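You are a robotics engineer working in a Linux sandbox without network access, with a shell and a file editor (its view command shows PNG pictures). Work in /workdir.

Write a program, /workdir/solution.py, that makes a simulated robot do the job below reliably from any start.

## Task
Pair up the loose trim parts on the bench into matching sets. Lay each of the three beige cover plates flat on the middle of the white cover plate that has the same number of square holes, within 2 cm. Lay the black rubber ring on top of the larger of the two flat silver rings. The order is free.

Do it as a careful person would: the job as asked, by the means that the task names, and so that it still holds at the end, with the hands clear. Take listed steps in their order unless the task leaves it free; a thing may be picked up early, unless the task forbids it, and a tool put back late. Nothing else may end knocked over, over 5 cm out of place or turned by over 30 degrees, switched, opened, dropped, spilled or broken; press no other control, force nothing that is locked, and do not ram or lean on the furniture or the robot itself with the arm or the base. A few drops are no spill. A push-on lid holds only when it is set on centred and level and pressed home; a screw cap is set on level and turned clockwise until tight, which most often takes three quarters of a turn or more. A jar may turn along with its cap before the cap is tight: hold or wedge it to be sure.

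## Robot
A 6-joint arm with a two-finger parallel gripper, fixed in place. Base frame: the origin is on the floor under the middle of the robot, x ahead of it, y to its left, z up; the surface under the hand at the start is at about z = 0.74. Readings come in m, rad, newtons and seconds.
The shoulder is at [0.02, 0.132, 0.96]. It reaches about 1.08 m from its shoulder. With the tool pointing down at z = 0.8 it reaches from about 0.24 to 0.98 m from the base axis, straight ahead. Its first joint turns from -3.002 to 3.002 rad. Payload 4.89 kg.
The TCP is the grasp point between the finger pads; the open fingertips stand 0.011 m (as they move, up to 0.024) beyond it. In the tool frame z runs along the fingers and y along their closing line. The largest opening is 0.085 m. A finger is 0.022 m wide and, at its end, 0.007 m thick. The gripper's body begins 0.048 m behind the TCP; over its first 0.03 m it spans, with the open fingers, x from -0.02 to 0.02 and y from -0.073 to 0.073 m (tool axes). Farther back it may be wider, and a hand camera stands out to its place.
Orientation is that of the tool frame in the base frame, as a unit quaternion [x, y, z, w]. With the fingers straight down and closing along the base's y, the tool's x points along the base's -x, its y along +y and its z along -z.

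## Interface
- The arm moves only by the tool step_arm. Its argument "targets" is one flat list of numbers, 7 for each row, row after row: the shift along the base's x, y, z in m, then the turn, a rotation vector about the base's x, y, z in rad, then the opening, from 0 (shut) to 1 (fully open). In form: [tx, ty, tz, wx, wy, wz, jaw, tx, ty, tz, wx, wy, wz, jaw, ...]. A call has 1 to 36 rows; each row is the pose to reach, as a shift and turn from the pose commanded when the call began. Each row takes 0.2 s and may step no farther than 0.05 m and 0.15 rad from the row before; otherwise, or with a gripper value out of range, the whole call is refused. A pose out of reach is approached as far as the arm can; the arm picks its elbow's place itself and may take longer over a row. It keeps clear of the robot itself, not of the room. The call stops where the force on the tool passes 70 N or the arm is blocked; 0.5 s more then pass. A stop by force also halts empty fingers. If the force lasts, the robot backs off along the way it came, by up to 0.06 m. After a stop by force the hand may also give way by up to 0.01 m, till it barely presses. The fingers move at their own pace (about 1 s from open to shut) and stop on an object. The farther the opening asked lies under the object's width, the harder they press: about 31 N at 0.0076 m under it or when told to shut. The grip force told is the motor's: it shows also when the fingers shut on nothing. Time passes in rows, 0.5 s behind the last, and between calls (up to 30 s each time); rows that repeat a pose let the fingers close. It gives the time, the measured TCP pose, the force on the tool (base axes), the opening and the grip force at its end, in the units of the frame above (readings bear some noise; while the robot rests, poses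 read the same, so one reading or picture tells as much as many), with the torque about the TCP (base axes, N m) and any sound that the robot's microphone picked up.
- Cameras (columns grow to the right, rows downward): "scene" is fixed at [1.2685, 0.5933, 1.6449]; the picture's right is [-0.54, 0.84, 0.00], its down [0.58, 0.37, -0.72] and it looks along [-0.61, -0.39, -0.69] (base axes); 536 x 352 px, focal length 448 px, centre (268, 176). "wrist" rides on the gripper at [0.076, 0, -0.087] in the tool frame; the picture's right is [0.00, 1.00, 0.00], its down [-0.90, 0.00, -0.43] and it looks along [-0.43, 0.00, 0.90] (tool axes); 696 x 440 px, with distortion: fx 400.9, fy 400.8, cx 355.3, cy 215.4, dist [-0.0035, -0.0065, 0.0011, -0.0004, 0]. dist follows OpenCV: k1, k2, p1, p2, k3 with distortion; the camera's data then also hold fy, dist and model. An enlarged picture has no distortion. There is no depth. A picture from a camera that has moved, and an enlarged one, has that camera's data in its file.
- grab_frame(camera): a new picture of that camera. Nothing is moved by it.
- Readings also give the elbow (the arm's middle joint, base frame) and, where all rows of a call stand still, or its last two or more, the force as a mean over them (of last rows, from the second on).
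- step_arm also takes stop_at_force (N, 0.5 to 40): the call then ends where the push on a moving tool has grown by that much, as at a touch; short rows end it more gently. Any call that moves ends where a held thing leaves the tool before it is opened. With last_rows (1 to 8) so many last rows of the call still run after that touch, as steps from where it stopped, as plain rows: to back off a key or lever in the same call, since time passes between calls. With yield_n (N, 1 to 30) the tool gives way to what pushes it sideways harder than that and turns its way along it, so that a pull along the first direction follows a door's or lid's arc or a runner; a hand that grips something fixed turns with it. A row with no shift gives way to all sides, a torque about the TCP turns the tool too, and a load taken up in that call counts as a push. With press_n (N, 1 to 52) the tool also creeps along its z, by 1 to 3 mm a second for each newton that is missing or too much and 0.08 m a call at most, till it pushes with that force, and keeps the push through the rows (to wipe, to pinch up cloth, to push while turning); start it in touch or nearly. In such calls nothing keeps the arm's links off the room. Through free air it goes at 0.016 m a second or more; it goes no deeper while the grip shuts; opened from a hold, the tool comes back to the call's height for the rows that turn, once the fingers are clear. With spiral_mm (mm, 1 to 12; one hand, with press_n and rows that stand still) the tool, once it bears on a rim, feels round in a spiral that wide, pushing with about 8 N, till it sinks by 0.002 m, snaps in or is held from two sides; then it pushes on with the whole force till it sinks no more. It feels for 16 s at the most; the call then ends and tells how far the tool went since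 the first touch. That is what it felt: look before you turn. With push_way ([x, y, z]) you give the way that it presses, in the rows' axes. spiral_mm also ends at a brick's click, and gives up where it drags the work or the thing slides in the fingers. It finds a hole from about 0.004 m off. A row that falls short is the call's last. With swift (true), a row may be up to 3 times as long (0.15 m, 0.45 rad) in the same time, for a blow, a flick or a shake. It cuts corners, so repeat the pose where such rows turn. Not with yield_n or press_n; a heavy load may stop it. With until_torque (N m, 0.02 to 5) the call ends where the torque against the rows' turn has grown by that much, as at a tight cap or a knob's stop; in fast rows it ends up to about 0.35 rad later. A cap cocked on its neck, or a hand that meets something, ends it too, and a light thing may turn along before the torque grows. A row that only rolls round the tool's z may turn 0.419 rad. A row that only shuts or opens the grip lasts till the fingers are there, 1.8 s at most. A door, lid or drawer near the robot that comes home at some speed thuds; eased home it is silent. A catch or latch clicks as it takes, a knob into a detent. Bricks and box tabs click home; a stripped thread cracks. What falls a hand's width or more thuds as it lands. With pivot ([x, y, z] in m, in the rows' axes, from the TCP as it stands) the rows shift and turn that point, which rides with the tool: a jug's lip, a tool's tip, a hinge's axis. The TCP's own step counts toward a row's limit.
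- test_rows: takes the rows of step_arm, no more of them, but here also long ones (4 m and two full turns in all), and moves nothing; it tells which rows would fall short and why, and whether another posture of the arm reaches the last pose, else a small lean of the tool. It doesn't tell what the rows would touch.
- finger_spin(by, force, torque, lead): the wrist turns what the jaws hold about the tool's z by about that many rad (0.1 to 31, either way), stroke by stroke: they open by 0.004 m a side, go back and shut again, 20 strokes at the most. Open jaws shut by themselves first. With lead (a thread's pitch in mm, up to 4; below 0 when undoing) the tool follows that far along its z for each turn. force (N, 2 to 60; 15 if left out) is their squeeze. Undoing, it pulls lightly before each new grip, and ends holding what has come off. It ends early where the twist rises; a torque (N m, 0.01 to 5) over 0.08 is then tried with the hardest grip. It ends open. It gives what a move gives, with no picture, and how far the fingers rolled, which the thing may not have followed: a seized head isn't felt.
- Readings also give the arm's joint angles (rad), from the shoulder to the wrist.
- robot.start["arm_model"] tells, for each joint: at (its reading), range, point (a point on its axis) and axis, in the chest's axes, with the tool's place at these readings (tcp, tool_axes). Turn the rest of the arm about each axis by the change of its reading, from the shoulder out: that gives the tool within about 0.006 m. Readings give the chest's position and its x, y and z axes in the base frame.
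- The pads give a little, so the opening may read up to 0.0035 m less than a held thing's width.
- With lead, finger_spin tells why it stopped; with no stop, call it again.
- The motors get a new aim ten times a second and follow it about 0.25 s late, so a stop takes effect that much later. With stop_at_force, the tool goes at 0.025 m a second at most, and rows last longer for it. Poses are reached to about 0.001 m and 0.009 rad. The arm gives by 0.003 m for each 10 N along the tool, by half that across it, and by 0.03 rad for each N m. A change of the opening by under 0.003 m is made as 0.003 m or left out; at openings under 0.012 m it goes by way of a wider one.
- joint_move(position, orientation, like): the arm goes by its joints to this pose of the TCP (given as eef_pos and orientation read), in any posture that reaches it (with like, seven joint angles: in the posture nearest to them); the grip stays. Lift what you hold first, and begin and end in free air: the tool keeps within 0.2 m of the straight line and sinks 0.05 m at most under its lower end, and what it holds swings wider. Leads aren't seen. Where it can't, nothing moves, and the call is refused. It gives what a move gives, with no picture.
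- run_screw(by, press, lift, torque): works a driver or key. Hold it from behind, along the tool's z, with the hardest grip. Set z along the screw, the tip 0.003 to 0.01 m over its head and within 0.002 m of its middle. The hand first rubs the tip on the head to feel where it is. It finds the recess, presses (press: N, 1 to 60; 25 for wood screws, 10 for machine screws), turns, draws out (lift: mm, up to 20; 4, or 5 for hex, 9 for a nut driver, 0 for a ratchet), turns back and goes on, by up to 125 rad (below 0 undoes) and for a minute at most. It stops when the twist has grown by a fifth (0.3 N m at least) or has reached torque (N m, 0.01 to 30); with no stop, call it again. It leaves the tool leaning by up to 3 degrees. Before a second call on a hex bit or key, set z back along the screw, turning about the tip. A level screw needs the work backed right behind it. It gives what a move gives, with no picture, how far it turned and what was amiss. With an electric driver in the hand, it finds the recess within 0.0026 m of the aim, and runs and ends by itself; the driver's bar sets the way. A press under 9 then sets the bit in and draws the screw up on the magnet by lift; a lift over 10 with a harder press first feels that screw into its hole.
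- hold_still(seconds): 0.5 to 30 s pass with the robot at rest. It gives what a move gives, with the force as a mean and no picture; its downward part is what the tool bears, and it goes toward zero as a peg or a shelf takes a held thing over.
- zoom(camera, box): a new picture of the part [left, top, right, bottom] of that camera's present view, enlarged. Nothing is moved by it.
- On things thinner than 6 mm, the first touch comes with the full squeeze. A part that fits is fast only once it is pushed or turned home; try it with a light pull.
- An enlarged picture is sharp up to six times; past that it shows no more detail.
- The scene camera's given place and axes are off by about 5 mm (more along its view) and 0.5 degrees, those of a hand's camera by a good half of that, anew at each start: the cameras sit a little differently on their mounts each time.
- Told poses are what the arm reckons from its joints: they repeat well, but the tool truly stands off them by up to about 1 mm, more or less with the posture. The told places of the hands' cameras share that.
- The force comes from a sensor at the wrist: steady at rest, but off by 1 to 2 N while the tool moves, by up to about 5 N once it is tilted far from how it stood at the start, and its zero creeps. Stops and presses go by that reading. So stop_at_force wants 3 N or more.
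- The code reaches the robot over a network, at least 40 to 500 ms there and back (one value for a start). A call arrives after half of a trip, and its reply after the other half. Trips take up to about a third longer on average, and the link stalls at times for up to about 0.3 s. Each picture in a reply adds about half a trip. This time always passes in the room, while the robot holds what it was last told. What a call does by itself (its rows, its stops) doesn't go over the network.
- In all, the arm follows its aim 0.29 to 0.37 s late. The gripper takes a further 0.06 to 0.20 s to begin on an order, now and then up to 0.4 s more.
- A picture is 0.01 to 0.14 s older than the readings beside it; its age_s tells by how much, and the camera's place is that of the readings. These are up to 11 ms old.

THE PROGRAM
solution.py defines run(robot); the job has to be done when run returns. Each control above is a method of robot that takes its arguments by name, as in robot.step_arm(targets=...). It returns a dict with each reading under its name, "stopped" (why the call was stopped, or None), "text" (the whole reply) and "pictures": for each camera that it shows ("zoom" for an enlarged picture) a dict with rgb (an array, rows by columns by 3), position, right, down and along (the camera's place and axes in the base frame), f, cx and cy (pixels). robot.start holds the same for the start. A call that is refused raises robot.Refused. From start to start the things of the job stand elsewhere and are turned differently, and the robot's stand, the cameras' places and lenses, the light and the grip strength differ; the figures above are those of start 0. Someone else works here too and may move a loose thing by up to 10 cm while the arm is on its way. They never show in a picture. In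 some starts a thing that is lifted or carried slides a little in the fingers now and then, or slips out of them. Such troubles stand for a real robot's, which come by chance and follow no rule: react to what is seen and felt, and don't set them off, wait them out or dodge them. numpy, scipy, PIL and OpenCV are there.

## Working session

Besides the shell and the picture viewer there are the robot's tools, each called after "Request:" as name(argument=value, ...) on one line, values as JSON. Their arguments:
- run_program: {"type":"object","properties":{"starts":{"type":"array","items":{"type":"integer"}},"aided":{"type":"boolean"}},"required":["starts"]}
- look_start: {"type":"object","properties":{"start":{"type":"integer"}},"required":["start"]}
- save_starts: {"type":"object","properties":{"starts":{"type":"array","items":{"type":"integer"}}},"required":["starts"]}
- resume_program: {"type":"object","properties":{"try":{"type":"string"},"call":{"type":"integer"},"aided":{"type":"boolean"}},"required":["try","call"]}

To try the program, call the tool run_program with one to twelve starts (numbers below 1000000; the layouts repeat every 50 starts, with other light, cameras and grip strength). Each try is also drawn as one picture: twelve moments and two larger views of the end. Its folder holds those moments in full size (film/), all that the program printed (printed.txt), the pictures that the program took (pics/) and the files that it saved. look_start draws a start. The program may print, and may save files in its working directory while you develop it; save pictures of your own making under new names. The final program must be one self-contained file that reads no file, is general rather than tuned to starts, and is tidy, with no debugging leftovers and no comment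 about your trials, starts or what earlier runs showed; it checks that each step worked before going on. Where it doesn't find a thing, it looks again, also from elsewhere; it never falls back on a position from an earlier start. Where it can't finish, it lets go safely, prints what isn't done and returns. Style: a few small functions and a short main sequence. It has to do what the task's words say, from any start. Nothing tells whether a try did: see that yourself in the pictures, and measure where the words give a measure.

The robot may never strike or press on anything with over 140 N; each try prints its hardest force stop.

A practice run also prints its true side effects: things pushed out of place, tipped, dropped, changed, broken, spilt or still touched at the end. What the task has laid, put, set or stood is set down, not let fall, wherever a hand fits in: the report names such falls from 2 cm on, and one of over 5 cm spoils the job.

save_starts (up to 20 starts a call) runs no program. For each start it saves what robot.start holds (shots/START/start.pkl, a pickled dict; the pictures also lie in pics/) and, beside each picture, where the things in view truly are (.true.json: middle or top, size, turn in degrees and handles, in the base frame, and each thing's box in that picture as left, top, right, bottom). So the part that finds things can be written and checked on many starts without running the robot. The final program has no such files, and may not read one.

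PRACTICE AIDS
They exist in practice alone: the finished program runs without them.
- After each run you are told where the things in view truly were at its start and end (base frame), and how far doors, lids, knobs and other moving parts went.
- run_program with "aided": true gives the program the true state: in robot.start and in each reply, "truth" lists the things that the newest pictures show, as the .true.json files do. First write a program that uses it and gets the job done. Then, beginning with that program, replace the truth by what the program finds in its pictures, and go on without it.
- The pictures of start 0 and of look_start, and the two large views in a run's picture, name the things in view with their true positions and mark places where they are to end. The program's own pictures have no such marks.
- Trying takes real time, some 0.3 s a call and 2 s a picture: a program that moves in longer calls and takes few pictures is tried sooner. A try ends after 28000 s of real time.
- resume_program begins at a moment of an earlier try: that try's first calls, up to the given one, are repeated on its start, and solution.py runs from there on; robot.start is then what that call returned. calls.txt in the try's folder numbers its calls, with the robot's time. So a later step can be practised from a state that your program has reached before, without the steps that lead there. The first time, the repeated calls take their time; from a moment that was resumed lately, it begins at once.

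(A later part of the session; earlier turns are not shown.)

View /workdir/runs/028_start45/film.png

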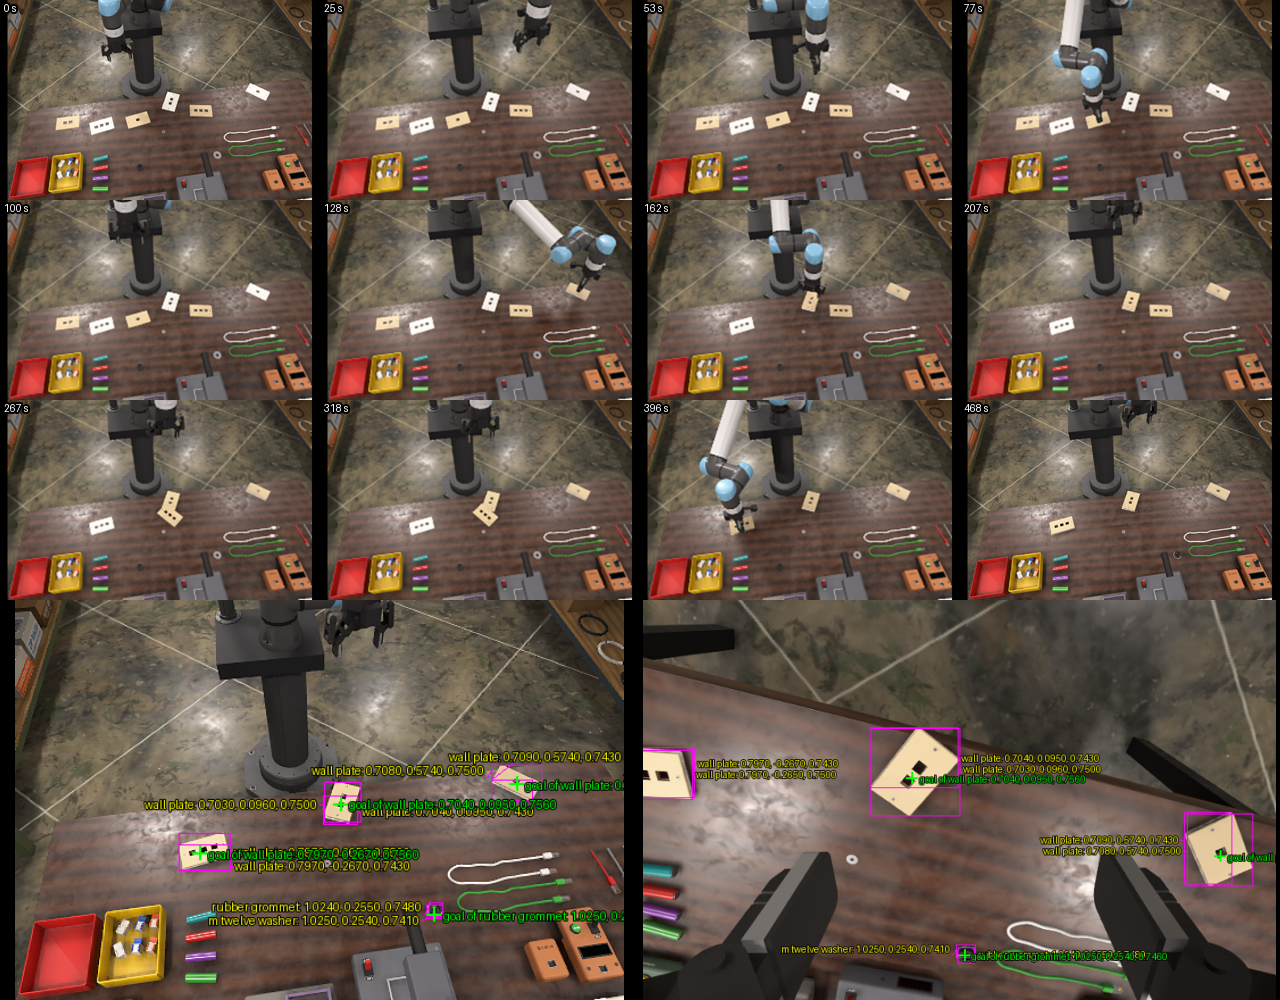

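View /workdir/runs/028_start43/film.png

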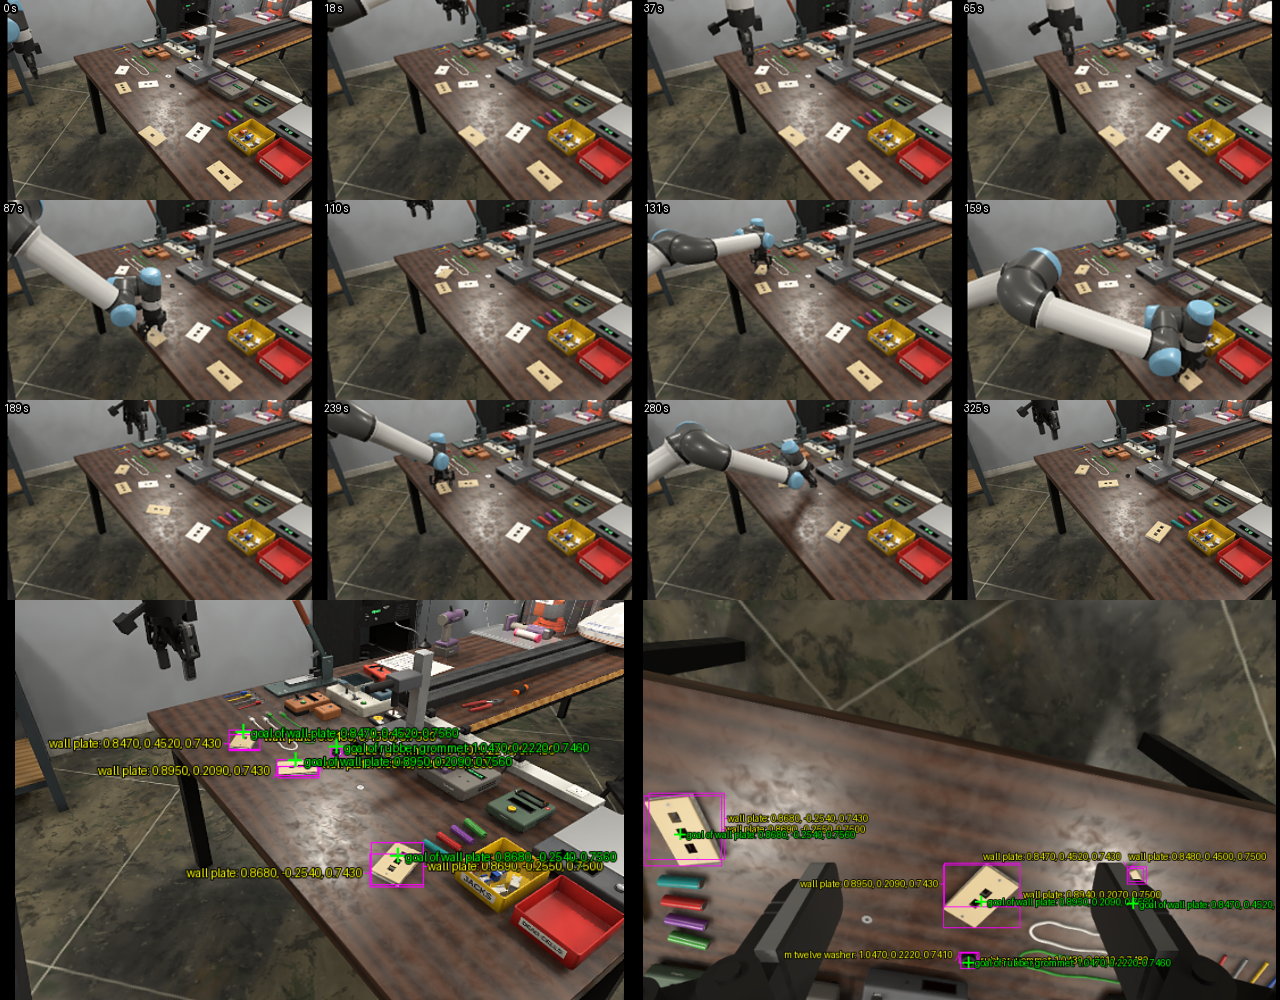

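Request:
run_program(starts=[46,47,48,49], aided=false)

```text
start 46: the program ran to its end; ended at 242 s after 117 calls; force stops 0; side effects: none; picture: runs/029_start46/film.png
truly, at the start (base frame, m): wall plate middle [0.125, -0.827, 0.743], turned -45.0 degrees; wall plate middle [0.563, -0.375, 0.743], turned -42.0 degrees; wall plate middle [0.244, -0.518, 0.743], turned -35.0 degrees; wall plate middle [0.662, -0.048, 0.743], turned -34.0 degrees; wall plate middle [0.493, -0.262, 0.743], turned -55.0 degrees; wall plate middle [0.207, -0.646, 0.743], turned -128.0 degrees; rubber grommet middle [0.548, -0.64, 0.745], turned -155.0 degrees; m twelve washer middle [0.82, -0.44, 0.741], turned -116.0 degrees; lithium cell middle [0.246, -0.84, 0.749], turned -128.0 degrees; lithium cell middle [0.277, -0.871, 0.749], turned -133.0 degrees; keystone jack middle [0.174, -0.909, 0.755], turned -143.0 degrees; keystone jack middle [0.153, -0.932, 0.755], turned -152.0 degrees; lithium cell middle [0.308, -0.902, 0.749], turned -138.0 degrees; m six washer middle [0.481, -0.566, 0.741], turned -135.0 degrees; keystone jack middle [0.209, -0.948, 0.755], turned -153.0 degrees; keystone jack middle [0.13, -0.961, 0.755], turned -159.0 degrees
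truly, at the end (base frame, m): wall plate middle [0.565, -0.375, 0.75], turned -42.0 degrees; wall plate middle [0.563, -0.375, 0.743], turned -42.0 degrees; wall plate middle [0.663, -0.048, 0.75], turned 146.0 degrees; wall plate middle [0.662, -0.048, 0.743], turned -34.0 degrees; wall plate middle [0.209, -0.648, 0.75], turned -128.0 degrees; wall plate middle [0.207, -0.646, 0.743], turned -128.0 degrees; rubber grommet middle [0.818, -0.439, 0.748], turned -133.0 degrees; m twelve washer middle [0.82, -0.44, 0.741], turned -116.0 degrees
truly, parts that move: insert press handle slides from 0 (shut) to 62 (open) mm: -0 at the start, -0 to -0 on the way, -0 at the end; insert press power switch turns from -24 (shut) to 24 (open) degrees: -24 at the start, -24 to -24 on the way, -24 at the end; cable tester test button slides from 0 (shut) to 3 (open) mm: -0 at the start, -0 to -0 on the way, -0 at the end; cable tester power switch turns from -24 (shut) to 24 (open) degrees: -24 at the start, -24 to -24 on the way, -24 at the end; green lead second plug latch tab turns from 0 (shut) to 7 (open) degrees: -0 at the start, -0 to -0 on the way, -0 at the end; label printer cover turns from 0 (shut) to 100 (open) degrees: -0 at the start, -0 to -0 on the way, -0 at the end; label printer power switch turns from -24 (shut) to 24 (open) degrees: -24 at the start, -24 to -24 on the way, -24 at the end; label printer text dial turns from 0 (shut) to 100 (open) degrees: 0 at the start, 0 to 0 on the way, 0 at the end

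start 47: the program ran to its end; ended at 476 s after 214 calls; force stops 0; side effects: none; picture: runs/029_start47/film.png
truly, at the start (base frame, m): wall plate middle [0.696, -0.507, 0.743], turned 0.0 degrees; wall plate middle [0.825, 0.012, 0.743], turned 87.0 degrees; wall plate middle [0.628, -0.254, 0.743], turned 10.0 degrees; wall plate middle [0.848, 0.235, 0.743], turned 66.0 degrees; wall plate middle [0.7, 0.028, 0.743], turned -10.0 degrees; wall plate middle [0.784, -0.311, 0.743], turned 1.0 degrees; rubber grommet middle [0.909, -0.071, 0.745], turned -78.0 degrees; m twelve washer middle [0.961, 0.132, 0.741], turned -101.0 degrees; m six washer middle [0.84, -0.06, 0.741], turned -90.0 degrees
truly, at the end (base frame, m): wall plate middle [0.824, 0.01, 0.75], turned 87.0 degrees; wall plate middle [0.826, 0.012, 0.743], turned 87.0 degrees; wall plate middle [0.846, 0.232, 0.75], turned 65.0 degrees; wall plate middle [0.848, 0.235, 0.743], turned 66.0 degrees; wall plate middle [0.782, -0.316, 0.75], turned -180.0 degrees; wall plate middle [0.784, -0.311, 0.743], turned 1.0 degrees; rubber grommet middle [0.959, 0.13, 0.748], turned -117.0 degrees; m twelve washer middle [0.961, 0.132, 0.741], turned -101.0 degrees
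truly, parts that move: insert press handle slides from 0 (shut) to 62 (open) mm: -0 at the start, -0 to -0 on the way, -0 at the end; insert press power switch turns from -24 (shut) to 24 (open) degrees: -24 at the start, -24 to -24 on the way, -24 at the end; cell tester test button slides from 0 (shut) to 3 (open) mm: -0 at the start, -0 to -0 on the way, -0 at the end; label printer print button slides from 0 (shut) to 3 (open) mm: -0 at the start, -0 to -0 on the way, -0 at the end
The beige 1-hole plate: it slipped out of the fingers.
The beige 1-hole plate: the fingers did not get round it.
The beige 1-hole plate: the fingers did not get round it.
The beige 2-hole plate: it slipped out of the fingers.
The beige 2-hole plate: it slipped out of the fingers.
The rubber ring: it slipped out of the fingers.

start 48: the program ran to its end; ended at 374 s after 162 calls; force stops 0; side effects: none; picture: runs/029_start48/film.png
truly, at the start (base frame, m): wall plate middle [0.788, -0.537, 0.743], turned 0.0 degrees; wall plate middle [0.659, 0.122, 0.743], turned -106.0 degrees; wall plate middle [0.776, -0.007, 0.743], turned 10.0 degrees; wall plate middle [0.709, 0.597, 0.743], turned -121.0 degrees; wall plate middle [0.65, 0.268, 0.743], turned -10.0 degrees; wall plate middle [0.7, -0.165, 0.743], turned -96.0 degrees; rubber grommet middle [0.959, -0.24, 0.745], turned -127.0 degrees; m twelve washer middle [0.786, 0.372, 0.741], turned 18.0 degrees; lithium cell middle [0.918, -0.32, 0.749], turned -83.0 degrees
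truly, at the end (base frame, m): wall plate middle [0.659, 0.122, 0.75], turned 75.0 degrees; wall plate middle [0.659, 0.122, 0.743], turned -106.0 degrees; wall plate middle [0.709, 0.597, 0.75], turned 60.0 degrees; wall plate middle [0.709, 0.597, 0.743], turned -121.0 degrees; wall plate middle [0.701, -0.166, 0.75], turned -96.0 degrees; wall plate middle [0.7, -0.165, 0.743], turned -96.0 degrees; rubber grommet middle [0.785, 0.37, 0.748], turned -84.0 degrees; m twelve washer middle [0.786, 0.372, 0.741], turned 18.0 degrees
truly, parts that move: insert press handle slides from 0 (shut) to 62 (open) mm: -0 at the start, -0 to -0 on the way, -0 at the end; insert press power switch turns from -24 (shut) to 24 (open) degrees: -24 at the start, -24 to -24 on the way, -24 at the end; cell tester test button slides from 0 (shut) to 3 (open) mm: -0 at the start, -0 to -0 on the way, -0 at the end; white lead second plug latch tab turns from 0 (shut) to 7 (open) degrees: -0 at the start, -0 to -0 on the way, -0 at the end; cable tester test button slides from 0 (shut) to 3 (open) mm: -0 at the start, -0 to -0 on the way, -0 at the end; cable tester power switch turns from -24 (shut) to 24 (open) degrees: -24 at the start, -24 to -24 on the way, -24 at the end
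The beige 2-hole plate: it slipped out of the fingers.
The beige 3-hole plate: it slipped out of the fingers.

start 49: the program ran to its end; ended at 267 s after 116 calls; force stops 0; side effects: none; picture: runs/029_start49/film.png
truly, at the start (base frame, m): wall plate middle [0.687, -0.261, 0.743], turned 0.0 degrees; wall plate middle [0.838, 0.253, 0.743], turned 101.0 degrees; wall plate middle [0.698, 0.068, 0.743], turned 10.0 degrees; wall plate middle [0.722, 0.738, 0.743], turned 112.0 degrees; wall plate middle [0.667, 0.521, 0.743], turned -10.0 degrees; wall plate middle [0.79, -0.083, 0.743], turned -99.0 degrees; rubber grommet middle [0.98, -0.006, 0.744], turned -35.0 degrees; m twelve washer middle [0.976, 0.317, 0.741], turned -179.0 degrees
truly, at the end (base frame, m): wall plate middle [0.837, 0.252, 0.75], turned 101.0 degrees; wall plate middle [0.838, 0.253, 0.743], turned 101.0 degrees; wall plate middle [0.724, 0.738, 0.75], turned 112.0 degrees; wall plate middle [0.722, 0.738, 0.743], turned 112.0 degrees; wall plate middle [0.79, -0.084, 0.75], turned -99.0 degrees; wall plate middle [0.79, -0.083, 0.743], turned -99.0 degrees; rubber grommet middle [0.974, 0.317, 0.748], turned -16.0 degrees; m twelve washer middle [0.976, 0.317, 0.741], turned -179.0 degrees
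truly, parts that move: insert press handle slides from 0 (shut) to 62 (open) mm: -0 at the start, -0 to -0 on the way, -0 at the end; insert press power switch turns from -24 (shut) to 24 (open) degrees: -24 at the start, -24 to -24 on the way, -24 at the end; white lead second plug latch tab turns from 0 (shut) to 7 (open) degrees: -0 at the start, -0 to -0 on the way, -0 at the end; white lead first plug latch tab turns from 0 (shut) to 7 (open) degrees: -0 at the start, -0 to -0 on the way, -0 at the end; cable tester test button slides from 0 (shut) to 3 (open) mm: -0 at the start, -0 to -0 on the way, -0 at the end
```

View /workdir/runs/029_start47/film.png

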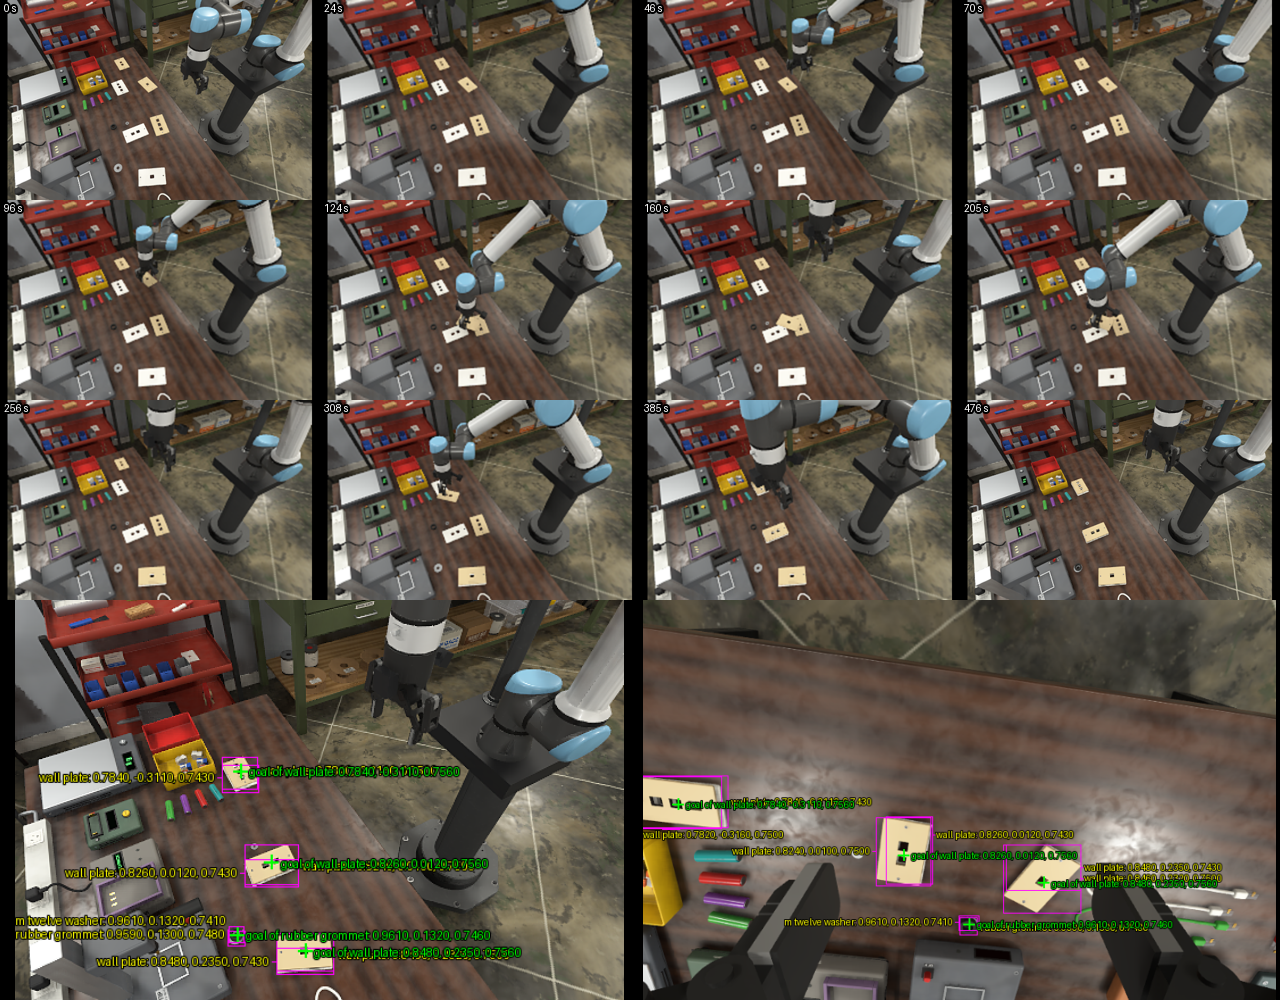

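```bash
cd /workdir; cmp main.py solution.py && md5sum solution.py; for d in runs/028_* runs/029_*; do echo "$d slips=$(grep -c slipped $d/printed.txt) missed=$(grep -c 'get round' $d/printed.txt) notdone=$(grep -c 'Not done' $d/printed.txt)"; done
```

```text
b467dd97a4aa7652b851d7ec19a7f532  solution.py
runs/028_start36 slips=2 missed=0 notdone=0
runs/028_start37 slips=0 missed=0 notdone=0
runs/028_start38 slips=0 missed=0 notdone=0
runs/028_start39 slips=0 missed=0 notdone=0
runs/028_start40 slips=0 missed=0 notdone=0
runs/028_start41 slips=0 missed=0 notdone=0
runs/028_start42 slips=0 missed=0 notdone=0
runs/028_start43 slips=2 missed=0 notdone=0
runs/028_start44 slips=1 missed=0 notdone=0
runs/028_start45 slips=5 missed=3 notdone=0
runs/029_start46 slips=0 missed=0 notdone=0
runs/029_start47 slips=4 missed=2 notdone=0
runs/029_start48 slips=2 missed=0 notdone=0
runs/029_start49 slips=0 missed=0 notdone=0
```

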